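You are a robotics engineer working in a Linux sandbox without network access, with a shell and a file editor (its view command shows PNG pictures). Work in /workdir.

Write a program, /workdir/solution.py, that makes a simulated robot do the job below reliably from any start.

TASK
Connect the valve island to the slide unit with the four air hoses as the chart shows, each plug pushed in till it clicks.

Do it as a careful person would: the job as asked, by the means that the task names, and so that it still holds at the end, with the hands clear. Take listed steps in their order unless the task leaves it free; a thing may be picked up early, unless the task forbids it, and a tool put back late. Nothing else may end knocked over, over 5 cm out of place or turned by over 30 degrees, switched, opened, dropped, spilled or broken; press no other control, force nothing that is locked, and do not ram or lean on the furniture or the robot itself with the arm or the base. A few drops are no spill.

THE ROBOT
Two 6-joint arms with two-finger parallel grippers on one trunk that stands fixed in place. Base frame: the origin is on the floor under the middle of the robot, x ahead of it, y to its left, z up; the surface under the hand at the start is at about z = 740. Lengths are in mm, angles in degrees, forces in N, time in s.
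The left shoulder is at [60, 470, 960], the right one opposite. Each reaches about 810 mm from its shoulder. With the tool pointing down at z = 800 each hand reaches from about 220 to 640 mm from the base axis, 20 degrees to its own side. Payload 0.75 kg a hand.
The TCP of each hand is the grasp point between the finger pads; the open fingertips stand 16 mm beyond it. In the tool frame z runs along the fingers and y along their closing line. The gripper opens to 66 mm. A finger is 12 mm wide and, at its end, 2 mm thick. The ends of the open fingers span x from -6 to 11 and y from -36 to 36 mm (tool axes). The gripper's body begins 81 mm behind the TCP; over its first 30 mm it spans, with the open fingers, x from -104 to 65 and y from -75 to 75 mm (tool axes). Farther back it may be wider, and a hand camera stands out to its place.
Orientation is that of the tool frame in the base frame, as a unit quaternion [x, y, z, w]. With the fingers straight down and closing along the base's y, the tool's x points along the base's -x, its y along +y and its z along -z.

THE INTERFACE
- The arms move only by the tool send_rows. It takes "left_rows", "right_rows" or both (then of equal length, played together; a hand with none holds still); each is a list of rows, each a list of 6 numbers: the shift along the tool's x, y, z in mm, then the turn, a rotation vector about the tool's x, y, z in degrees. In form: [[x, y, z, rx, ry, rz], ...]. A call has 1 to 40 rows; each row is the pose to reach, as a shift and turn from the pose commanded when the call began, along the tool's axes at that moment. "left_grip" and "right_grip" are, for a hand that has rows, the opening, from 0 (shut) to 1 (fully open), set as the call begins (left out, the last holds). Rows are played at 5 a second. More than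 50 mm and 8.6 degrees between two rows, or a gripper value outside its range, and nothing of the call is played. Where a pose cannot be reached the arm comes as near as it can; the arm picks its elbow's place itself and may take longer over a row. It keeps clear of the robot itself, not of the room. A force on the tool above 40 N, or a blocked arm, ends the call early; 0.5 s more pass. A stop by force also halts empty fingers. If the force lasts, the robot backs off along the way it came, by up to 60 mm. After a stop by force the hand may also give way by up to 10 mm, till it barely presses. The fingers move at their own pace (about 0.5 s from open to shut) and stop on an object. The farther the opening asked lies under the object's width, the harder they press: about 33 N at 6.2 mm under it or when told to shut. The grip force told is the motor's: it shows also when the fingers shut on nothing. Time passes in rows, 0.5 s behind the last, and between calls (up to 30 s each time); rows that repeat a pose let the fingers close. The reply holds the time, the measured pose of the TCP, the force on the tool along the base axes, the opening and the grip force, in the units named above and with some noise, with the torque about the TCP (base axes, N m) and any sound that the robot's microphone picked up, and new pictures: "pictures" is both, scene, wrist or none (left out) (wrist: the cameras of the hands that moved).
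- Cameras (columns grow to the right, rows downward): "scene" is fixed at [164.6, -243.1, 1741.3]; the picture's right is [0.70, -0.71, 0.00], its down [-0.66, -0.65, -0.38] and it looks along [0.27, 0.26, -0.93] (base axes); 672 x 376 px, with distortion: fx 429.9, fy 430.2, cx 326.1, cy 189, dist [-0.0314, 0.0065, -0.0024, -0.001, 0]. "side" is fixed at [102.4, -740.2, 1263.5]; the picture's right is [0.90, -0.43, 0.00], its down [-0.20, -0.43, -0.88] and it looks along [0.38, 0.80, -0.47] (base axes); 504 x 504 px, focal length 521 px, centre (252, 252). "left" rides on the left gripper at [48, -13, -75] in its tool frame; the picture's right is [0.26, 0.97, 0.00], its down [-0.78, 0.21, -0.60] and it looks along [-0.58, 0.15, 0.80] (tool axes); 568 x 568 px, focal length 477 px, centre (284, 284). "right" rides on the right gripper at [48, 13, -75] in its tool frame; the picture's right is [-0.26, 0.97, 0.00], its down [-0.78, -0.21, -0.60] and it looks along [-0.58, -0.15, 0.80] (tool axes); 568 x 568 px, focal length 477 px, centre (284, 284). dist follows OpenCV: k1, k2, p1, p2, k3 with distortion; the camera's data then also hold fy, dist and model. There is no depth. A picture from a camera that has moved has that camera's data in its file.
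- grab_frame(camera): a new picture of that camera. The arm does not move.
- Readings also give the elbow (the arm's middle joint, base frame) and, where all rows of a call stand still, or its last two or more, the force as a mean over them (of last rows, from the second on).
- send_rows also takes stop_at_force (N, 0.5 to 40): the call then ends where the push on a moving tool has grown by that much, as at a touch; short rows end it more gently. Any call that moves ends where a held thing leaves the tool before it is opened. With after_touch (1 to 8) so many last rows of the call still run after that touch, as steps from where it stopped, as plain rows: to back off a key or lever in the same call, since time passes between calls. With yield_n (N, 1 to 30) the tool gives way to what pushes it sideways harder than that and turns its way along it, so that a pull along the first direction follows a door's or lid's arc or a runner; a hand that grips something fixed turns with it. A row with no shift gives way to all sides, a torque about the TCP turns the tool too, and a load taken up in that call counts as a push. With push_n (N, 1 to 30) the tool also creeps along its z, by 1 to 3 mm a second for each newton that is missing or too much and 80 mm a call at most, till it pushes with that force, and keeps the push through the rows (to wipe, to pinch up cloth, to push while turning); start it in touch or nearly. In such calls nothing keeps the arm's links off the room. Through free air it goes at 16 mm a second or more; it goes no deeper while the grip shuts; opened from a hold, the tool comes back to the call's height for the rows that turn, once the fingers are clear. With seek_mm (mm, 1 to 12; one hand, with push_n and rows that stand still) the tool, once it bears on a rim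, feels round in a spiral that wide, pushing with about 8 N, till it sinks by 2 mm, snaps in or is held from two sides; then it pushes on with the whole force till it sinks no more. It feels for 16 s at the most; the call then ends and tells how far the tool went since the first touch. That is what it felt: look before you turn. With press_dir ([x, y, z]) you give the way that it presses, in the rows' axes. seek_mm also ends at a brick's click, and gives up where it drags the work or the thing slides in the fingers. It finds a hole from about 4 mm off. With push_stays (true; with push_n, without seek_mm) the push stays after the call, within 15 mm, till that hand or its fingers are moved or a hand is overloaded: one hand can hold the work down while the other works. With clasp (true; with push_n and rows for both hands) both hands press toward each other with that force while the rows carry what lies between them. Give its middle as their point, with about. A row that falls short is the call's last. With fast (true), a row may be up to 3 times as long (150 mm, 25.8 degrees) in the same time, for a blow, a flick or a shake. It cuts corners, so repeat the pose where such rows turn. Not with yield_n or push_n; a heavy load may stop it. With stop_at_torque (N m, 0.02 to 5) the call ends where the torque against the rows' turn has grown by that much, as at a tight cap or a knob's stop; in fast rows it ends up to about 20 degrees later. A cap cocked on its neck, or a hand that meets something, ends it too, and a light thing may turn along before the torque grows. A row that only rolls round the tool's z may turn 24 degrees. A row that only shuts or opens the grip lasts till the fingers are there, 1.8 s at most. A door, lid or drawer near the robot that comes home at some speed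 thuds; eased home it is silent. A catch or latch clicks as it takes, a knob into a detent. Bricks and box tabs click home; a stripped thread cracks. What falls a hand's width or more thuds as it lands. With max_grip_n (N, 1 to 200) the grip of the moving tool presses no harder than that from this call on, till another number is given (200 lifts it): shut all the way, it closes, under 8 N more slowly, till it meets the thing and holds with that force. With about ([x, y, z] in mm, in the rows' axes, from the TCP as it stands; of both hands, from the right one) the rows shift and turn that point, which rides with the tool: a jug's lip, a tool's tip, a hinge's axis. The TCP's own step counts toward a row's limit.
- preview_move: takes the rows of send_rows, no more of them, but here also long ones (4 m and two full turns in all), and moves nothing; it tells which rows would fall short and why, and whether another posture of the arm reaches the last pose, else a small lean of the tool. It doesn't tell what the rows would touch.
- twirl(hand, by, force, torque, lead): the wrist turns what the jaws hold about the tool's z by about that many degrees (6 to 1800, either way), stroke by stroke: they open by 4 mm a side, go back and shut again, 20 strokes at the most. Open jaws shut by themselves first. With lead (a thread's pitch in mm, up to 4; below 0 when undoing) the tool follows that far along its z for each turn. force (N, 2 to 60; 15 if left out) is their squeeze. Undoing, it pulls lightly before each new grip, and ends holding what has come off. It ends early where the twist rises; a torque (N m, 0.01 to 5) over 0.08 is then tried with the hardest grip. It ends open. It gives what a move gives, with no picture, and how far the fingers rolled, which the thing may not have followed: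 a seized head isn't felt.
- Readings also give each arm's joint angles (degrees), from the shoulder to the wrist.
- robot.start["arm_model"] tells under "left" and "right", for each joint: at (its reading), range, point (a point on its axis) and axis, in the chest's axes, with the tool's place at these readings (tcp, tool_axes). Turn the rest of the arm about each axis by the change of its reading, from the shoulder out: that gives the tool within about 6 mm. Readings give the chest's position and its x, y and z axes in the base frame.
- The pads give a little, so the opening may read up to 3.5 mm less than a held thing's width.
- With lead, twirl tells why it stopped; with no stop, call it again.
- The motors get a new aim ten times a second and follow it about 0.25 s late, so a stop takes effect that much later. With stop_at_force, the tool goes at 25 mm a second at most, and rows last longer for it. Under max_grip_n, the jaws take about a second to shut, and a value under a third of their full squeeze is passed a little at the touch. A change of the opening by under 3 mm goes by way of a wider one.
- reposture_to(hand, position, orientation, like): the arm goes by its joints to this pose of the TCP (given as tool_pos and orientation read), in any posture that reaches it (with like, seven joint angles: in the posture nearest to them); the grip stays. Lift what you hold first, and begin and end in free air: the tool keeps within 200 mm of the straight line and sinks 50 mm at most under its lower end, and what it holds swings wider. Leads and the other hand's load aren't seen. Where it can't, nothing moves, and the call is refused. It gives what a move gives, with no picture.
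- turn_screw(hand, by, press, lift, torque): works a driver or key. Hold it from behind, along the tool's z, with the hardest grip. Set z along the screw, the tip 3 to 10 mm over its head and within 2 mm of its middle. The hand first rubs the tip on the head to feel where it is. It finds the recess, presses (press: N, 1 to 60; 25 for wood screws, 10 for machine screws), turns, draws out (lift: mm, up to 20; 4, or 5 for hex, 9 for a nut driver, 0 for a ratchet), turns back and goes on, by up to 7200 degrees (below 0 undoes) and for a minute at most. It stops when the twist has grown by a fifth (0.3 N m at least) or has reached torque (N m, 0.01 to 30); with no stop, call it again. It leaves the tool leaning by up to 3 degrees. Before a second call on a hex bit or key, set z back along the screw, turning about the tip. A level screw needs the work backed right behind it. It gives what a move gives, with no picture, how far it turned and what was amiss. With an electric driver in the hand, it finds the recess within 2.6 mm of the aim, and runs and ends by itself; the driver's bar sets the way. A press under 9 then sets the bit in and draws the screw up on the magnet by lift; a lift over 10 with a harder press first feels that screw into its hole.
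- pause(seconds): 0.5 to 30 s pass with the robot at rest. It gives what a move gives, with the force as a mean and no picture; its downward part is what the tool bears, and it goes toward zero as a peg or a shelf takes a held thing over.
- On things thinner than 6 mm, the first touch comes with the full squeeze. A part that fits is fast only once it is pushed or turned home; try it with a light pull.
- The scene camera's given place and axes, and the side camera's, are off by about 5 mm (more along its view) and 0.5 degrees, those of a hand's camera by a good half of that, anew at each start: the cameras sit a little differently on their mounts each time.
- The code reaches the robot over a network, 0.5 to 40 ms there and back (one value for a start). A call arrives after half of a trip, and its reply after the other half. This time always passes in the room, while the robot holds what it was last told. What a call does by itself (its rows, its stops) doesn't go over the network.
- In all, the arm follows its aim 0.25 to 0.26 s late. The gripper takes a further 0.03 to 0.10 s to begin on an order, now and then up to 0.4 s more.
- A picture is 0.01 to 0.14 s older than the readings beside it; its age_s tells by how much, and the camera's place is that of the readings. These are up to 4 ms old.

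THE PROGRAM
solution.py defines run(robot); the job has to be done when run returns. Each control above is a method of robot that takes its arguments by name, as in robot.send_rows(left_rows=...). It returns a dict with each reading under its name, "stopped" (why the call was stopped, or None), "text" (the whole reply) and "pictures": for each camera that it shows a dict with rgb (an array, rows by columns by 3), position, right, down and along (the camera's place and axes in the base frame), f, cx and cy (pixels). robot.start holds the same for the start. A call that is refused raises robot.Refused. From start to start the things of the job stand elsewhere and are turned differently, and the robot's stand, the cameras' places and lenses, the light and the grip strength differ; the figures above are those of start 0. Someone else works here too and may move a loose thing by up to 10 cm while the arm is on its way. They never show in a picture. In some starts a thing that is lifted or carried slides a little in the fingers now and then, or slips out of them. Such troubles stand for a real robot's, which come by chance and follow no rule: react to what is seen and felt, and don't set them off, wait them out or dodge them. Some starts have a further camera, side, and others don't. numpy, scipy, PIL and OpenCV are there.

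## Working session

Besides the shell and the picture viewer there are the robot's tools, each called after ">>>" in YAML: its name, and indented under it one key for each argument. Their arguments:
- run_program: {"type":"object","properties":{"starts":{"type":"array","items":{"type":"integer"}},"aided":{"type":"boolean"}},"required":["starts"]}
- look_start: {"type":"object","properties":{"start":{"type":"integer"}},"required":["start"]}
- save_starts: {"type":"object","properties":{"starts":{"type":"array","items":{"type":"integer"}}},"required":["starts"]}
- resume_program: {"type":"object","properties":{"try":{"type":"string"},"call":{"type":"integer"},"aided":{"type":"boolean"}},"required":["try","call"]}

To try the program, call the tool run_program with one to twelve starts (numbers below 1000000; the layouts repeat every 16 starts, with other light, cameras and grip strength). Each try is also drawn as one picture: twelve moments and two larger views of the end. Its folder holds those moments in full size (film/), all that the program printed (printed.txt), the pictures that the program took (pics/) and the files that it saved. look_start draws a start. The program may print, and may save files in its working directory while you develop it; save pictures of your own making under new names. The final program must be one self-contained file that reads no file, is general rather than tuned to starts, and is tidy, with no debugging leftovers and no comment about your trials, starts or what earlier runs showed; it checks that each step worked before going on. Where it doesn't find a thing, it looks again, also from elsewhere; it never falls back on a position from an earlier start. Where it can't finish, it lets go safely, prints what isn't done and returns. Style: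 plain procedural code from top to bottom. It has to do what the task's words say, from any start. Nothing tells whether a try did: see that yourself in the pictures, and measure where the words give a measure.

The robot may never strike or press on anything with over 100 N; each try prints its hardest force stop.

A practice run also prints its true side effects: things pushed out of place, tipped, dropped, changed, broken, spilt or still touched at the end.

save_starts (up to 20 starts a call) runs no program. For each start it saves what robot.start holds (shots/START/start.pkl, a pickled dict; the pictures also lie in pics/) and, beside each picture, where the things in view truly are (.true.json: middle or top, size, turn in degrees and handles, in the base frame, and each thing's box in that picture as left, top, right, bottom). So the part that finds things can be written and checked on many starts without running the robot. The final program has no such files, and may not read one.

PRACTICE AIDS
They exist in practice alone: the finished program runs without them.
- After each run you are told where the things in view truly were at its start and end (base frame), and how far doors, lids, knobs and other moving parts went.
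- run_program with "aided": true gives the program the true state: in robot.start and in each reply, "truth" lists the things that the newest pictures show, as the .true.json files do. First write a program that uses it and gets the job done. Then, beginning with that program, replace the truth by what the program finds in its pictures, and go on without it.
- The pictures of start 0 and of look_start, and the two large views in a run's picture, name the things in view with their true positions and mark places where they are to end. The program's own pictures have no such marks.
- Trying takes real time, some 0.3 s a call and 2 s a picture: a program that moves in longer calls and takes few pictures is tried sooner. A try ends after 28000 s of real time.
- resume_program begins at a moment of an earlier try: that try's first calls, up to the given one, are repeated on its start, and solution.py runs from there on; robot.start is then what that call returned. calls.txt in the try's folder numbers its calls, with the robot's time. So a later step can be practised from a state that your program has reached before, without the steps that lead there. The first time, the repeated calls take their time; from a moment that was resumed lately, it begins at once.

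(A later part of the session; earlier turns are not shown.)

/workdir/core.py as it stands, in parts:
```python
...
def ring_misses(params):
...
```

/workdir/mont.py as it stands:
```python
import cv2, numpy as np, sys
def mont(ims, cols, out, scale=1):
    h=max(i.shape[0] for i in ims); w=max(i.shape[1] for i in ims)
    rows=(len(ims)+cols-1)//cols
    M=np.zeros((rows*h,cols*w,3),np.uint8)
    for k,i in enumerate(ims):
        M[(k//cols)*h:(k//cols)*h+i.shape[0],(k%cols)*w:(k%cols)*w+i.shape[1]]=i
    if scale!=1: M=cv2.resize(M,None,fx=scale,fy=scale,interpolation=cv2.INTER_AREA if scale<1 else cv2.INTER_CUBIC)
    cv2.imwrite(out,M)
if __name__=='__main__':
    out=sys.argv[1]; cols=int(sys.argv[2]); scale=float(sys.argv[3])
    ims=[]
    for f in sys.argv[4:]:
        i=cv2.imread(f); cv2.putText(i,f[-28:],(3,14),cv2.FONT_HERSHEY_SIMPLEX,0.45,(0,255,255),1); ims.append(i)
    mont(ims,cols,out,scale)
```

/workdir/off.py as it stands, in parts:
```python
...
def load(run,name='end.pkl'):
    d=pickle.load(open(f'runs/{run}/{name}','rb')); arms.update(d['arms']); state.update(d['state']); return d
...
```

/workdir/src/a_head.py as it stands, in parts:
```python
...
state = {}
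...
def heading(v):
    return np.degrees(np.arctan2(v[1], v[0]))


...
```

>>> run_program:
  starts: [40,41,42,43,44,45,46,47]
  aided: true

```text
start 40: the program ran to its end; ended at 129 s after 33 calls; force stops 0; side effects: none; picture: runs/015_start40/film.png
truly, at the start (base frame, mm): blue air hose middle [388.0, 23.0, 743.0]; blue plug middle [332.0, 314.0, 746.0], turned -163.0 degrees; blue plug middle [447.0, -267.0, 746.0], turned -167.0 degrees; yellow air hose middle [254.0, -136.0, 743.0]; yellow plug middle [229.0, 160.0, 746.0], turned -179.0 degrees; yellow plug middle [281.0, -432.0, 746.0], turned -179.0 degrees; red air hose middle [402.0, -62.0, 743.0]; red plug middle [432.0, 233.0, 746.0], turned -179.0 degrees; red plug middle [369.0, -356.0, 746.0], turned 180.0 degrees; green air hose middle [267.0, 5.0, 743.0]; green plug middle [234.0, 301.0, 746.0], turned -178.0 degrees; green plug middle [301.0, -290.0, 746.0], turned -177.0 degrees
truly, at the end (base frame, mm): blue air hose middle [388.0, 23.0, 743.0]; blue plug middle [332.0, 314.0, 746.0], turned -163.0 degrees; blue plug middle [447.0, -267.0, 746.0], turned -167.0 degrees; yellow air hose middle [254.0, -136.0, 743.0]; yellow plug middle [229.0, 160.0, 746.0], turned -179.0 degrees; yellow plug middle [281.0, -432.0, 746.0], turned -179.0 degrees; red air hose middle [402.0, -62.0, 743.0]; red plug middle [432.0, 233.0, 746.0], turned -179.0 degrees; red plug middle [369.0, -356.0, 746.0], turned 180.0 degrees; green air hose middle [267.0, 5.0, 743.0]; green plug middle [234.0, 301.0, 746.0], turned -178.0 degrees; green plug middle [301.0, -290.0, 746.0], turned -177.0 degrees

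start 41: the program ran to its end; ended at 132 s after 33 calls; force stops 0; side effects: none; picture: runs/015_start41/film.png
truly, at the start (base frame, mm): blue air hose middle [353.0, -284.0, 743.0]; blue plug middle [346.0, 14.0, 746.0], turned 178.0 degrees; blue plug middle [362.0, -581.0, 746.0], turned 178.0 degrees; yellow air hose middle [284.0, -313.0, 743.0]; yellow plug middle [250.0, -17.0, 746.0], turned -177.0 degrees; yellow plug middle [318.0, -608.0, 746.0], turned -177.0 degrees; red air hose middle [334.0, -132.0, 743.0]; red plug middle [326.0, 165.0, 746.0], turned 178.0 degrees; red plug middle [343.0, -429.0, 746.0], turned 178.0 degrees; green air hose middle [384.0, -152.0, 743.0]; green plug middle [362.0, 145.0, 746.0], turned -180.0 degrees; green plug middle [406.0, -448.0, 746.0], turned -179.0 degrees
truly, at the end (base frame, mm): blue air hose middle [353.0, -284.0, 743.0]; blue plug middle [346.0, 14.0, 746.0], turned 178.0 degrees; blue plug middle [362.0, -581.0, 746.0], turned 178.0 degrees; yellow air hose middle [284.0, -313.0, 743.0]; yellow plug middle [250.0, -17.0, 746.0], turned -177.0 degrees; yellow plug middle [318.0, -608.0, 746.0], turned -177.0 degrees; red air hose middle [334.0, -132.0, 743.0]; red plug middle [326.0, 165.0, 746.0], turned 178.0 degrees; red plug middle [343.0, -429.0, 746.0], turned 178.0 degrees; green air hose middle [384.0, -152.0, 743.0]; green plug middle [362.0, 145.0, 746.0], turned -180.0 degrees; green plug middle [406.0, -448.0, 746.0], turned -179.0 degrees

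start 42: the program ran to its end; ended at 138 s after 34 calls; force stops 0; side effects: none; picture: runs/015_start42/film.png
truly, at the start (base frame, mm): blue air hose middle [431.0, -146.0, 743.0]; blue plug middle [358.0, 142.0, 746.0], turned -139.0 degrees; blue plug middle [508.0, -434.0, 746.0], turned -175.0 degrees; yellow air hose middle [379.0, -80.0, 743.0]; yellow plug middle [418.0, 213.0, 746.0], turned 179.0 degrees; yellow plug middle [348.0, -375.0, 746.0], turned 174.0 degrees; red air hose middle [424.0, -228.0, 744.0]; red plug middle [383.0, 67.0, 747.0], turned -85.0 degrees; red plug middle [465.0, -522.0, 746.0], turned 180.0 degrees; green air hose middle [300.0, -192.0, 743.0]; green plug middle [294.0, 105.0, 746.0], turned 177.0 degrees; green plug middle [306.0, -489.0, 746.0], turned 177.0 degrees
truly, at the end (base frame, mm): blue air hose middle [431.0, -146.0, 743.0]; blue plug middle [358.0, 142.0, 746.0], turned -139.0 degrees; blue plug middle [508.0, -434.0, 746.0], turned -175.0 degrees; yellow air hose middle [379.0, -80.0, 743.0]; yellow plug middle [418.0, 213.0, 746.0], turned 179.0 degrees; yellow plug middle [348.0, -375.0, 746.0], turned 174.0 degrees; red air hose middle [424.0, -228.0, 744.0]; red plug middle [383.0, 67.0, 747.0], turned -85.0 degrees; red plug middle [465.0, -522.0, 746.0], turned 180.0 degrees; green air hose middle [300.0, -192.0, 743.0]; green plug middle [294.0, 105.0, 746.0], turned 177.0 degrees; green plug middle [306.0, -489.0, 746.0], turned 177.0 degrees

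start 43: the program ran to its end; ended at 123 s after 33 calls; force stops 0; side effects: none; picture: runs/015_start43/film.png
truly, at the start (base frame, mm): blue air hose middle [520.0, -189.0, 743.0]; blue plug middle [506.0, 108.0, 746.0], turned -177.0 degrees; blue plug middle [536.0, -485.0, 746.0], turned -174.0 degrees; yellow air hose middle [369.0, -80.0, 743.0]; yellow plug middle [419.0, 213.0, 746.0], turned 167.0 degrees; yellow plug middle [321.0, -373.0, 746.0], turned 167.0 degrees; red air hose middle [500.0, -30.0, 743.0]; red plug middle [475.0, 265.0, 746.0], turned -178.0 degrees; red plug middle [550.0, -322.0, 746.0], turned -176.0 degrees; green air hose middle [441.0, -240.0, 743.0]; green plug middle [452.0, 57.0, 746.0], turned 174.0 degrees; green plug middle [430.0, -537.0, 746.0], turned 174.0 degrees
truly, at the end (base frame, mm): blue air hose middle [520.0, -189.0, 743.0]; blue plug middle [506.0, 108.0, 746.0], turned -177.0 degrees; blue plug middle [536.0, -485.0, 746.0], turned -174.0 degrees; yellow air hose middle [369.0, -80.0, 743.0]; yellow plug middle [419.0, 213.0, 746.0], turned 167.0 degrees; yellow plug middle [321.0, -373.0, 746.0], turned 167.0 degrees; red air hose middle [500.0, -30.0, 743.0]; red plug middle [475.0, 265.0, 746.0], turned -178.0 degrees; red plug middle [550.0, -322.0, 746.0], turned -176.0 degrees; green air hose middle [441.0, -240.0, 743.0]; green plug middle [452.0, 57.0, 746.0], turned 174.0 degrees; green plug middle [430.0, -537.0, 746.0], turned 174.0 degrees

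start 44: the program ran to its end; ended at 133 s after 33 calls; force stops 0; side effects: none; picture: runs/015_start44/film.png
truly, at the start (base frame, mm): blue air hose middle [420.0, -108.0, 743.0]; blue plug middle [483.0, 182.0, 746.0], turned 176.0 degrees; blue plug middle [361.0, -398.0, 746.0], turned 171.0 degrees; yellow air hose middle [272.0, -108.0, 743.0]; yellow plug middle [277.0, 190.0, 746.0], turned 175.0 degrees; yellow plug middle [268.0, -405.0, 746.0], turned 176.0 degrees; red air hose middle [456.0, -47.0, 743.0]; red plug middle [459.0, 250.0, 746.0], turned 175.0 degrees; red plug middle [469.0, -344.0, 746.0], turned -178.0 degrees; green air hose middle [447.0, -195.0, 743.0]; green plug middle [504.0, 93.0, 746.0], turned 180.0 degrees; green plug middle [393.0, -486.0, 746.0], turned 173.0 degrees; hose chart middle [767.0, -237.0, 873.0], turned -101.0 degrees
truly, at the end (base frame, mm): blue air hose middle [420.0, -108.0, 743.0]; blue plug middle [483.0, 182.0, 746.0], turned 176.0 degrees; blue plug middle [361.0, -398.0, 746.0], turned 171.0 degrees; yellow air hose middle [272.0, -108.0, 743.0]; yellow plug middle [277.0, 190.0, 746.0], turned 175.0 degrees; yellow plug middle [268.0, -405.0, 746.0], turned 176.0 degrees; red air hose middle [456.0, -47.0, 743.0]; red plug middle [459.0, 250.0, 746.0], turned 175.0 degrees; red plug middle [469.0, -344.0, 746.0], turned -178.0 degrees; green air hose middle [447.0, -195.0, 743.0]; green plug middle [504.0, 93.0, 746.0], turned 180.0 degrees; green plug middle [393.0, -486.0, 746.0], turned 173.0 degrees

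start 45: the program ran to its end; ended at 127 s after 33 calls; force stops 0; side effects: none; picture: runs/015_start45/film.png
truly, at the start (base frame, mm): blue air hose middle [387.0, -222.0, 743.0]; blue plug middle [359.0, 74.0, 746.0], turned -177.0 degrees; blue plug middle [415.0, -518.0, 746.0], turned -176.0 degrees; yellow air hose middle [324.0, -60.0, 743.0]; yellow plug middle [317.0, 234.0, 746.0], turned -180.0 degrees; yellow plug middle [243.0, -336.0, 746.0], turned 140.0 degrees; red air hose middle [479.0, -80.0, 743.0]; red plug middle [476.0, 218.0, 746.0], turned 177.0 degrees; red plug middle [482.0, -377.0, 746.0], turned 177.0 degrees; green air hose middle [426.0, -85.0, 743.0]; green plug middle [414.0, 212.0, 746.0], turned 178.0 degrees; green plug middle [439.0, -382.0, 746.0], turned 179.0 degrees
truly, at the end (base frame, mm): blue air hose middle [387.0, -222.0, 743.0]; blue plug middle [359.0, 74.0, 746.0], turned -177.0 degrees; blue plug middle [415.0, -518.0, 746.0], turned -176.0 degrees; yellow air hose middle [324.0, -60.0, 743.0]; yellow plug middle [317.0, 234.0, 746.0], turned -180.0 degrees; yellow plug middle [243.0, -336.0, 746.0], turned 140.0 degrees; red air hose middle [479.0, -80.0, 743.0]; red plug middle [476.0, 218.0, 746.0], turned 177.0 degrees; red plug middle [482.0, -377.0, 746.0], turned 177.0 degrees; green air hose middle [426.0, -85.0, 743.0]; green plug middle [414.0, 212.0, 746.0], turned 178.0 degrees; green plug middle [439.0, -382.0, 746.0], turned 179.0 degrees

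start 46: the program ran to its end; ended at 124 s after 33 calls; force stops 0; side effects: none; picture: runs/015_start46/film.png
truly, at the start (base frame, mm): blue air hose middle [315.0, -96.0, 744.0]; blue plug middle [331.0, 199.0, 746.0], turned -177.0 degrees; blue plug middle [308.0, -392.0, 746.0], turned 175.0 degrees; yellow air hose middle [231.0, -83.0, 743.0]; yellow plug middle [219.0, 214.0, 746.0], turned 178.0 degrees; yellow plug middle [243.0, -380.0, 746.0], turned 179.0 degrees; red air hose middle [325.0, -18.0, 743.0]; red plug middle [313.0, 275.0, 746.0], turned 162.0 degrees; red plug middle [352.0, -313.0, 746.0], turned -175.0 degrees; green air hose middle [316.0, 2.0, 743.0]; green plug middle [364.0, 290.0, 746.0], turned -178.0 degrees; green plug middle [276.0, -290.0, 746.0], turned 171.0 degrees; hose chart middle [675.0, -77.0, 873.0], turned -98.0 degrees
truly, at the end (base frame, mm): blue air hose middle [315.0, -96.0, 744.0]; blue plug middle [331.0, 199.0, 746.0], turned -177.0 degrees; blue plug middle [308.0, -392.0, 746.0], turned 175.0 degrees; yellow air hose middle [231.0, -83.0, 743.0]; yellow plug middle [219.0, 214.0, 746.0], turned 178.0 degrees; yellow plug middle [243.0, -380.0, 746.0], turned 179.0 degrees; red air hose middle [325.0, -18.0, 743.0]; red plug middle [313.0, 275.0, 746.0], turned 162.0 degrees; red plug middle [352.0, -313.0, 746.0], turned -175.0 degrees; green air hose middle [316.0, 2.0, 743.0]; green plug middle [364.0, 290.0, 746.0], turned -178.0 degrees; green plug middle [276.0, -290.0, 746.0], turned 171.0 degrees

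start 47: the program ran to its end; ended at 120 s after 33 calls; force stops 0; side effects: none; picture: runs/015_start47/film.png
truly, at the start (base frame, mm): blue air hose middle [431.0, 43.0, 743.0]; blue plug middle [421.0, 340.0, 746.0], turned 178.0 degrees; blue plug middle [441.0, -255.0, 746.0], turned 178.0 degrees; yellow air hose middle [315.0, 56.0, 743.0]; yellow plug middle [327.0, 353.0, 746.0], turned 174.0 degrees; yellow plug middle [309.0, -241.0, 746.0], turned 172.0 degrees; red air hose middle [452.0, -82.0, 743.0]; red plug middle [444.0, 215.0, 746.0], turned 178.0 degrees; red plug middle [461.0, -379.0, 746.0], turned 178.0 degrees; green air hose middle [325.0, -68.0, 743.0]; green plug middle [315.0, 229.0, 747.0], turned -87.0 degrees; green plug middle [327.0, -366.0, 746.0], turned -179.0 degrees
truly, at the end (base frame, mm): blue air hose middle [431.0, 43.0, 743.0]; blue plug middle [421.0, 340.0, 746.0], turned 178.0 degrees; blue plug middle [441.0, -255.0, 746.0], turned 178.0 degrees; yellow air hose middle [315.0, 56.0, 743.0]; yellow plug middle [327.0, 353.0, 746.0], turned 174.0 degrees; yellow plug middle [309.0, -241.0, 746.0], turned 172.0 degrees; red air hose middle [452.0, -82.0, 743.0]; red plug middle [444.0, 215.0, 746.0], turned 178.0 degrees; red plug middle [461.0, -379.0, 746.0], turned 178.0 degrees; green air hose middle [325.0, -68.0, 743.0]; green plug middle [315.0, 229.0, 747.0], turned -87.0 degrees; green plug middle [327.0, -366.0, 746.0], turned -179.0 degrees
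```

```bash
cd /workdir; cat > t16.py <<'E'
from off import *
import json
for s in range(32,48):
    run=glob.glob(f'runs/01[45]_start{s}')[0][5:]; d=load(run)
    T=[t for t in json.load(open(f'shots/{s}/pics/000_scene.true.json'))['things'] if 'plug' in t['name']]
    E=[]
    for t in T:
        c=[p for p in state['plugs'] if p['colour']==t['name'].split()[0] and np.linalg.norm(p['place']-t['centre'])<40]
        if c: E.append(c[0]['place']+1.5*c[0]['axes'][:,0]-t['centre']); 
        else: print('   missing',t['name'],t['centre'])
    E=np.array(E)
    print(s%16,state['params'][36:],len(state['views']),np.std(ring_misses(state['params'])).round(2),len(state['plugs']),'err',E.mean(0),E.std(0),'q',min(p['quality'] for p in state['plugs']).round(2),[round(heading(p['axes'][:,0])) for p in state['plugs']])
E
python3 t16.py; grep -h "STOP\|TEXT" runs/01[45]_*/out.txt
```

```text
0 [ 528.05   81.24  778.01   -0.81  524.7  -188.85  778.     -0.82] 20 0.48 8 err [-0.96 -1.72 -0.55] [3.93 0.91 0.03] q 0.85 [99, 78, 88, 90, -97, -92, -79, -90]
1 [ 525.2    37.71  780.33    0.46  527.18 -232.16  780.35    0.44] 20 0.34 8 err [-2.4   2.04  1.77] [2.55 1.99 0.02] q 0.9 [99, 91, 93, 87, -84, -83, -87, -98]
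2 [ 529.32  -61.23  777.46    0.44  531.13 -331.5   777.44    0.4 ] 20 0.29 8 err [ 1.94  1.78 -1.11] [2.62 0.92 0.03] q 0.7 [86, 78, 62, 84, -95, -101, -98, -97]
3 [ 527.86  -14.36  784.47   -0.01  527.95 -284.28  784.5     0.02] 20 0.34 8 err [-0.3   0.41  5.81] [0.33 1.13 0.32] q 0.95 [101, 99, 98, 98, -80, -91, -87, -82]
4 [ 578.    -21.    778.51   -0.57  575.27 -291.22  778.49   -0.55] 20 0.23 8 err [-0.89 -4.62 -0.15] [3.26 1.71 0.32] q 0.8 [93, 80, 97, 100, -87, 83, -84, -82]
5 [ 525.68   41.1   780.55    0.47  528.44 -228.89  780.58    0.54] 20 0.38 8 err [-0.65  4.13  1.75] [2.79 1.3  0.41] q 0.87 [97, 85, 84, 86, -96, -103, -99, -97]
6 [ 480.03  -13.56  780.72    0.27  481.02 -283.63  780.75    0.27] 20 0.26 8 err [2.21 0.52 2.03] [1.57 1.76 0.34] q 0.79 [83, 84, -91, 116, -97, -90, -79, -79]
7 [ 576.63  -18.46  777.97   -0.53  573.94 -288.64  777.92   -0.52] 20 0.28 8 err [-2.27 -1.43 -0.71] [3.42 0.89 0.34] q 0.95 [89, 88, 102, 107, -91, -94, -74, -90]
8 [ 477.13   80.91  783.19   -0.89  473.02 -189.23  783.23   -0.91] 20 0.52 8 err [-2.68 -1.21  4.63] [5.02 2.12 0.03] q 0.84 [95, 100, 86, 94, -81, -96, -86, -84]
9 [ 475.96  -63.97  781.67    0.3   477.32 -334.06  781.64    0.28] 20 0.29 8 err [-1.5   0.3   3.14] [1.38 1.38 0.03] q 0.95 [92, 96, 97, 92, -88, -86, -83, -89]
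10 [ 532.07  -62.27  779.05    0.38  533.85 -332.32  779.07    0.42] 20 0.27 8 err [4.02 0.64 0.37] [2.13 2.7  0.33] q 0.76 [86, 98, 96, 92, -96, -76, -83, -88]
11 [ 572.9   -13.78  777.96    0.24  574.07 -283.87  777.93    0.29] 20 0.27 8 err [-5.19  0.98 -0.55] [1.48 0.75 0.06] q 1.0 [94, 81, 88, 93, -79, -99, -92, -87]
12 [ 525.03   35.34  780.71   -0.13  524.51 -234.64  780.77   -0.11] 20 0.27 8 err [-3.16  0.96  2.16] [0.46 1.41 0.03] q 0.9 [84, 89, 85, 81, -86, -91, -101, -102]
   missing yellow plug [243.0, -336.0, 746.0]
13 [ 530.19  -14.6   780.04   -0.16  529.64 -284.53  780.06   -0.1 ] 20 0.17 8 err [1.33 0.51 1.5 ] [0.57 0.9  0.03] q 0.7 [86, 91, 97, 93, 94, -89, -88, -86]
14 [ 477.92   90.15  779.4     0.31  479.5  -180.05  779.41    0.36] 20 0.34 8 err [0.58 3.05 0.84] [1.73 0.79 0.01] q 0.71 [91, 76, 93, 91, 97, -87, -96, -94]
15 [ 535.92   76.72  781.52   -0.82  532.25 -193.04  781.55   -0.73] 20 0.39 8 err [ 6.03 -5.9   2.84] [4.16 1.71 0.34] q 0.87 [88, 91, 91, 94, -93, -89, -89, -90]
```

```bash
cd /workdir && ls && wc -l src/*.py && cat src/a_head.py src/b_kin.py
```

```text
__pycache__
ba.py
build.sh
core.py
dev.py
exp1.py
exp2.py
exp3.py
exp4.py
exp5.py
exp6.py
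exp7.py
exp8.py
kin0.py
mont.py
o.txt
off.py
pics
runs
sfm.py
shots
solution.py
src
start0
t1.py
t10.py
t11.py
t12.py
t13.py
t14.py
t15.py
t16.py
t2.py
t3.py
t4.py
t5.py
t6.py
t7.py
t8.py
t9.py
v
vis0.py
   56 src/a_head.py
   95 src/b_kin.py
  231 src/c_move.py
  274 src/d_cal.py
  140 src/e_plug.py
   41 src/f_scan.py
  837 total
"""Connects the valve island to the slide unit with four push-in air hoses.

Lengths are in mm and angles in degrees. A pose is a position and a rotation matrix in the base frame.
"""
from functools import lru_cache

import cv2
import numpy as np
from scipy.ndimage import gaussian_filter, map_coordinates
from scipy.spatial.transform import Rotation

# The chart, and the labels of each unit's ports from left to right.
CHART = {"blue": ("1A", "GRIP"), "yellow": ("1B", "OPEN"), "red": ("2A", "OUT"), "green": ("2B", "IN")}
LABELS = (("1A", "1B", "2A", "2B"), ("OUT", "IN", "OPEN", "GRIP"))
PORT_PITCH, PORT_HEIGHT, RING_RADIUS = 44.0, 39.0, 8.6
BENCH_GUESS = 740.0

HANDS = ("left", "right")
SIDE = {"left": 1.0, "right": -1.0}
JOINTS = [0, 1, 3, 4, 5, 6]
FULL_OPENING, FINGER_END = 66.0, 15.7
UP = np.array([0.0, 0.0, 1.0])

# What the program knows: the robot, its last reply, each arm's state and the calibration.
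state = {}
arms = {}


def unit(v):
    return v / np.linalg.norm(v, axis=-1, keepdims=True)


def turn(vector):
    return Rotation.from_rotvec(vector, degrees=True).as_matrix()


def turn_between(start, end):
    return Rotation.from_matrix(end @ np.swapaxes(start, -1, -2)).as_rotvec(degrees=True)


def heading(v):
    return np.degrees(np.arctan2(v[1], v[0]))


def along(yaw):
    return np.array([np.cos(np.radians(yaw)), np.sin(np.radians(yaw)), 0.0])


def facing(yaw):
    return turn([0.0, 0.0, yaw])


def attitude(yaw, tilt, roll=0.0):
    """Tool axes: facing yaw, fingers tilted forward by tilt, then rolled about the forward direction."""
    return Rotation.from_euler("ZXY", [yaw, roll, -tilt], degrees=True).as_matrix() @ np.diag([-1.0, 1.0, -1.0])


# ---------------------------------------------------------------- kinematics

def chain(hand, q):
    """Tool position and axes, joint axes and joint points for joint angles q (any leading shape)."""
    arm = arms[hand]
    angle = np.radians(q - arm["at"])[..., None, None]
    steps = np.eye(3) + np.sin(angle) * arm["cross"] + (1 - np.cos(angle)) * (arm["cross"] @ arm["cross"])
    axes, points = np.empty(q.shape + (3,)), np.empty(q.shape + (3,))
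    R, shift = np.eye(3), np.zeros(3)
    for j, point in enumerate(arm["points"]):
        axes[..., j, :], points[..., j, :] = R @ arm["axes"][j], R @ point + shift
        R = R @ steps[..., j, :, :]
        shift = points[..., j, :] - R @ point
    return R @ arm["tcp"] + shift, R @ arm["tool_axes"], axes, points


def gravity_load(hand, q):
    """Rough torque of the arm's own weight on each joint (N m)."""
    _, R, axes, points = chain(hand, q)
    load = np.zeros(q.shape)
    for weight, place, joints in ((5.0, points[..., 2, :], 2), (5.0, points[..., 4, :], 3),
                                  (9.0, points[..., 4, :] + 90 * R[..., 2], 5)):
        torque = np.cross(place[..., None, :] - points, -weight * UP) / 1000
        load[..., :joints] += (axes * torque).sum(-1)[..., :joints]
    return load


def arm_errors(hand, params):
    """Joint offsets, camera shift, camera turn and joint give of one arm, out of the calibration."""
    own = params[:18] if hand == "left" else params[18:36]
    return own[:6], own[6:9], own[9:12], own[12:]


def joint_errors(hand, q, params=None):
    offsets, _, _, give = arm_errors(hand, state["params"] if params is None else params)
    return offsets + give * gravity_load(hand, q)


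def true_pose(hand, q=None, params=None):
    q = arms[hand]["q"] if q is None else q
    return chain(hand, q + joint_errors(hand, q, params))[:2]


def camera_mount(hand, params=None):
    _, shift, twist, _ = arm_errors(hand, state["params"] if params is None else params)
    return arms[hand]["mount"][0] + shift, turn(twist) @ arms[hand]["mount"][1]


def camera_pose(hand, q=None, params=None):
    (p, R), (place, axes) = true_pose(hand, q, params), camera_mount(hand, params)
    return p + R @ place, R @ axes


def jacobian(hand, q):
    """Shift (mm) and turn (degrees) of the tool for each degree of each joint."""
    p, _, axes, points = chain(hand, q)
    return np.vstack([np.radians(np.cross(axes, p - points)).T, axes.T])


def solve_joints(hand, p, R, q):
    """Joint angles near q that put the nominal arm at the pose, or None."""
    q = np.array(q, float)
    for _ in range(40):
        now, axes = chain(hand, q)[:2]
        miss = np.r_[p - now, turn_between(axes, R)]
        if np.abs(miss).max() < 0.002:
            return q
        J = jacobian(hand, q)
        step = np.linalg.solve(J.T @ J + 1e-4 * np.eye(6), J.T @ miss)
        q += step * min(1.0, 20 / np.abs(step).max())
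    return None


def joints_for(hand, p, R, q=None):
    """Joint readings at which the tool is truly at the pose, or None."""
    if q is None:
        wrist = p - arms[hand]["hand_length"] * R[:, 2] - arms[hand]["points"][1]
        waist = -SIDE[hand] * heading(wrist)
        q = np.array([waist, 25.0, 90.0, 0.0, 60.0, waist + SIDE[hand] * heading(np.cross(R[:, 1], UP))])
    q = solve_joints(hand, p, R, q)
    return None if q is None else q - joint_errors(hand, q)


def ease_of(hand, p, R):
    """How comfortably the arm takes the pose: below 0 it is stretched, folded or near a joint's limit."""
    arm = arms[hand]
    reach = np.linalg.norm(p - arm["hand_length"] * R[:, 2] - arm["points"][1])
    stretch = min(arm["length"] - 8 - reach, reach - 230) / 25
    q = joints_for(hand, p, R) if stretch > 0 else None
    if q is None:
        return min(stretch, -0.01)
    limits = min((q - arm["range"][:, 0]).min(), (arm["range"][:, 1] - q).min()) - 4
    return min(stretch, limits / 10, (q[4] - 14) / 12, (110 - abs(q[3])) / 25)
```

```bash
cd /workdir && cat src/c_move.py
```

```text
# ---------------------------------------------------------------- motion

# A soft joint rests anywhere in a band round its command. Per joint, in degrees: the band's half
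# width, its growth with the load, and the sag of its middle with the load.
BAND = np.array([0.15, 0.45, 0.25, 0.1, 0.17, 0.1])
BAND_GROWTH = np.array([0.0, 0.04, 0.04, 0.0, 0.0, 0.0])
SAG = np.array([0.0, 0.145, 0.1, 0.5, 0.4, 0.0])
# How far each joint bends (degrees for each N m), and the most that the soft waist is wound up.
COMPLIANCE = np.array([0.85, 0.2, 0.2, 0.6, 0.4, 0.0])
MOST_WIND = 4.2


def set_up(robot):
    start = robot.start
    state.update(robot=robot, params=np.zeros(44), views=[], units=[False, False], plugged={}, plugs=[], heard=[])
    for hand in HANDS:
        model, picture = start["arm_model"][hand], start["pictures"][hand]
        chest, chest_axes = np.array(start["chest position"]), np.array(start["chest axes"]).T
        axes = unit(np.array(model["axis"])[JOINTS]) @ chest_axes.T
        points = np.array(model["point"])[JOINTS] @ chest_axes.T + chest
        tcp = chest_axes @ model["tcp"] + chest
        p, R = read_pose(start, hand)
        camera = Rotation.from_matrix(np.array([picture[k] for k in ("right", "down", "along")]).T).as_matrix()
        arms[hand] = dict(
            at=np.array(model["at"])[JOINTS], range=np.array(model["range"])[JOINTS], axes=axes, points=points,
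            cross=np.cross(np.eye(3), axes[:, None]), tcp=tcp,
            tool_axes=chest_axes @ Rotation.from_matrix(np.array(model["tool_axes"]).T).as_matrix(),
            length=np.linalg.norm(points[2] - points[1]) + np.linalg.norm(points[4] - points[2]),
            hand_length=np.linalg.norm(tcp - points[4]), mount=(R.T @ (picture["position"] - p), R.T @ camera),
            f=picture["f"], centre=np.array([picture["cx"], picture["cy"]]), command=None, trim=np.zeros((2, 6)),
            wind=np.zeros(6), studied=False)
    take_reply(start)


def read_pose(reply, hand):
    return np.array(reply[hand + "_tool_pos"], float), Rotation.from_quat(reply[hand + "_orientation"]).as_matrix()


def take_reply(reply):
    """Notes the joint angles, sharpened by the finer reading of the tool's pose."""
    state["reply"] = reply
    state["heard"] += [line for line in reply["text"].splitlines() if line.startswith("heard")]
    for hand in HANDS:
        q = np.array(reply[hand + "_joint angles"], float)[JOINTS]
        (p, R), (now, axes) = read_pose(reply, hand), chain(hand, q)[:2]
        weight = np.array([8.0] * 3 + [25.0] * 3)
        J, miss = jacobian(hand, q) * weight[:, None], np.r_[p - now, turn_between(axes, R)] * weight
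        arms[hand]["q"] = q + np.linalg.solve(J.T @ J + 25.0 ** 2 * np.eye(6), J.T @ miss)


def lead(hand, q, side):
    """How far the command must lie from q for each joint to slide up (1), down (-1) or stay (0)."""
    load, (down, up) = gravity_load(hand, q), arms[hand]["trim"]
    band = BAND + BAND_GROWTH * np.abs(load) + (up - down) / 2
    return -SAG * load + (up + down) / 2 + side * band


def play(hand, commands, opening=None, picture=False, **options):
    """Plays joint commands as rows; True if they all ran."""
    arm, marks = arms[hand], np.array([arms[hand]["sent"]] + commands)
    p, R = chain(hand, marks)[:2]
    size = np.maximum(np.linalg.norm(np.diff(p, axis=0), axis=1) / 47,
                      np.linalg.norm(turn_between(R[:-1], R[1:]), axis=1) / 8)
    commands = [q for a, b, n in zip(marks, marks[1:], size) for q in np.linspace(a, b, int(n) + 2)[1:]]
    for first in range(0, len(commands), 40):
        p, R = chain(hand, np.array(commands[first:first + 40]))[:2]
        origin, axes = arm["command"]
        rows = np.c_[(p - origin) @ axes, Rotation.from_matrix(axes.T @ R).as_rotvec(degrees=True)]
        options[hand + "_rows"] = rows.tolist()
        if opening is not None:
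            options[hand + "_grip"] = float(np.clip(opening / FULL_OPENING, 0, 1))
        last = first + 40 >= len(commands)
        take_reply(state["robot"].send_rows(pictures="wrist" if picture and last else "none", **options))
        arm["command"], arm["sent"] = (p[-1], R[-1]), commands[min(first + 40, len(commands)) - 1]
        if state["reply"]["stopped"]:
            arm.update(command=read_pose(state["reply"], hand), sent=arm["q"], wind=np.zeros(6))
            return False
    return True


def anchor(hand):
    """Makes the commanded pose known exactly, by commanding an absolute one in free air."""
    arm = arms[hand]
    q = arm["q"] + lead(hand, arm["q"], 0)
    p, R = chain(hand, q)[:2]
    like = np.zeros(7)
    like[JOINTS] = q
    take_reply(state["robot"].reposture_to(hand=hand, position=p.tolist(), like=like.tolist(),
                                           orientation=Rotation.from_matrix(R).as_quat().tolist()))
    arm.update(command=(p, R), sent=q, wind=np.zeros(6))


def path_to(hand, q0, p, R, speed):
    """Joint angles, row by row, that take the tool from q0 along a straight line to the pose; None if out of reach."""
    p0, R0 = true_pose(hand, q0)
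    swing = np.linalg.norm(turn_between(R0, R))
    q1 = joints_for(hand, p, R, None if swing > 15 or np.linalg.norm(p - p0) > 80 else q0)
    if q1 is None:
        return None
    count = int(np.ceil(5 * max(np.linalg.norm(p - p0) / speed, swing / 28, np.abs(q1 - q0).max() / 34))) + 3
    pace = np.minimum(np.minimum(np.arange(1, count + 1) / 2, np.arange(count, 0, -1) ** 1.5 / 6), 1)
    path = []
    for share in np.cumsum(pace) / pace.sum():
        blend = q0 + share * (q1 - q0)
        now, J = true_pose(hand, blend)[0], jacobian(hand, blend)
        bulge = np.r_[p0 + share * (p - p0) - now, 0, 0, 0]
        path.append(blend + np.linalg.solve(J.T @ J + 0.3 * np.diag([1, 1, 1, 0.1, 0.1, 0.1]), J.T @ bulge))


def move(hand, p, R, speed=150.0, opening=None, picture=False, push=None):
    """Takes the tool along a straight line to the true pose, leading each joint by its friction.

    With push (N, base axes) the joints are also wound up by as much as that force bends them.
    """
    arm = arms[hand]
    path = path_to(hand, arm["q"], p, R, speed)
    if path is None:
        return False
    wind = np.zeros(6) if push is None else COMPLIANCE * (np.degrees(jacobian(hand, path[-1])[:3]).T @ push) / 1000
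    wind[0] = np.clip(wind[0], -MOST_WIND, MOST_WIND)
    side, start, before, commands = np.zeros(6), arm["q"], arm["q"], []
    for q, share in zip(path, np.linspace(0, 1, len(path) + 1)[1:]):
        moving = np.abs(q - before) > 0.03
        side[moving], before = np.sign(q - before)[moving], np.where(moving, q, before)
        commands.append(q + lead(hand, q, side) + arm["wind"] + share * (wind - arm["wind"]))
    free = push is None and not arm["wind"].any()
    arm["wind"] = wind
    if not play(hand, [(arm["sent"] + commands[0]) / 2] + commands + [commands[-1]], opening, picture):
        return False
    if free:
        learn_friction(hand, start, path[-1], side)
    return np.linalg.norm(true_pose(hand)[0] - p) < 12


def learn_friction(hand, start, goal, side):
    """Shifts the band edge that each joint slid on by part of what the joint fell short."""
    arm = arms[hand]
    for j in np.flatnonzero(side):
        edge, short = int(side[j] > 0), np.clip(goal[j] - arm["q"][j], -0.3, 0.3)
        arm["trim"][edge, j] = np.clip(arm["trim"][edge, j] + 0.3 * short, -0.5, 0.5)


def grip(hand, opening, picture=False):
    return play(hand, [arms[hand]["sent"]] * 5, opening, picture)


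def width_of(hand):
    return state["reply"][hand + "_width"]


# ---------------------------------------------------------------- keeping clear

# Boxes round each unit, from the middle of its row of ports: (behind the face, to the left, up) twice.
UNIT_BOXES = (
    ((0, -98, -40, 60, 98, 36), (8, -84, 0, 52, 84, 90), (20, 98, -40, 40, 124, 10), (125, -300, -40, 400, 300, 300)),
    ((0, -100, -40, 60, 100, 38), (8, -100, 0, 52, 100, 78), (18, -55, 0, 42, 55, 114), (125, -300, -40, 400, 300, 300)))
PLUGGED_BOX = (-45, -7.5, -7.5, 0, 7.5, 7.5)
STAND_BOX = (-400, -700, 0, 177, 700, 835)


@lru_cache(maxsize=None)
def hand_points(opening):
    """Points that fill the gripper, in the tool frame. Each part runs between two rectangles (x, x, y, y, z)."""
    parts = [((-32, 25, -79, 79, -66), (-32, 25, -79, 79, -95)), ((-105, -60, -26, 26, -79), (-105, -40, -26, 26, -135)),
             ((35, 66, -26, 26, -62), (35, 66, -26, 26, -88)), ((-40, 40, -40, 40, -95), (-40, 40, -40, 40, -220))]
    for way in (1, -1):
        inner = way * opening / 2
        root = (-29, 30, inner, inner + way * 27)
        parts += [((-3, 8, inner, inner + way * 2, FINGER_END), root + (-32,)), (root + (-32,), root + (-66,))]
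    points = []
    for near, far in np.array(parts):
        counts = (np.abs([far[1] - far[0], far[3] - far[2], far[4] - near[4]]) / 15).astype(int) + 2
        for x0, x1, y0, y1, z in np.linspace(near, far, counts[2]):
            points += [(x, y, z) for x in np.linspace(x0, x1, counts[0]) for y in np.linspace(y0, y1, counts[1])]
    return np.array(points)


def clearance(p, R, opening, but=None):
    """Least distance of the gripper from the robot's stand, the units and the plugs in them, but for one port's."""
    points, gap = p + hand_points(round(opening)) @ R.T, np.inf
    things = [(np.zeros(3), 0.0, [STAND_BOX])]
    things += [(u[:3], u[3], UNIT_BOXES[i]) for i, u in enumerate(state["params"][36:].reshape(2, 4)) if state["units"][i]]
    things += [(all_ports()[port], port_yaw(port), [PLUGGED_BOX]) for port in state["plugged"] if port != but]
    for origin, yaw, boxes in things:
        local, boxes = ((points - origin) @ facing(yaw))[:, None], np.array(boxes)
        outside = np.maximum(boxes[:, :3] - local, local - boxes[:, 3:])
        gap = min(gap, (np.linalg.norm(np.maximum(outside, 0), axis=2) + np.minimum(outside.max(2), 0)).min())
    return gap


def height_of(p, R, opening):
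    """How far the gripper's lowest point is above the bench."""
    return p[2] + (hand_points(round(opening)) @ R[2]).min() - bench_z()


def travel(hand, p, R, speed=180.0, opening=None, picture=False):
    """A longer move: straight where that is clear, else by way of poses farther up and back."""
    wide = max(width_of(hand), opening or 0)
    ends = [true_pose(hand), (p, R)]
    ways = []
    for place, axes in ends:
        back = unit((arms[hand]["points"][1] - place) * [1, 0.5, 0])
        ways.append((place + 45 * back + max(30, bench_z() + 180 - place[2]) * UP, axes))
    room = min([15.0] + [clearance(*end, wide) - 2 for end in ends])
    low = min([50.0] + [height_of(*end, wide) - 4 for end in ends])
    for route in ([], ways[:1], ways[1:], ways, [ways[0], rest_pose(hand), ways[1]]):
        path = [arms[hand]["q"]]
        for pose in route + ends[1:]:
            leg = path_to(hand, path[-1], *pose, speed)
            if leg is None:
                break
            path += list(leg)
        else:
            if all(clearance(*pose, wide) > room and height_of(*pose, wide) > low for pose in zip(*true_pose(hand, np.array(path)))):
                return all(move(hand, *pose, speed) for pose in route) and move(hand, p, R, speed, opening, picture)
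    return False


def rest_pose(hand):
    return np.array([300.0, SIDE[hand] * 470, 980.0]), attitude(0, 0)


def park(hand):
    if np.linalg.norm(true_pose(hand)[0] - rest_pose(hand)[0]) > 20:
        travel(hand, *rest_pose(hand), speed=220)


def other(hand):
    return HANDS[1 - HANDS.index(hand)]
```

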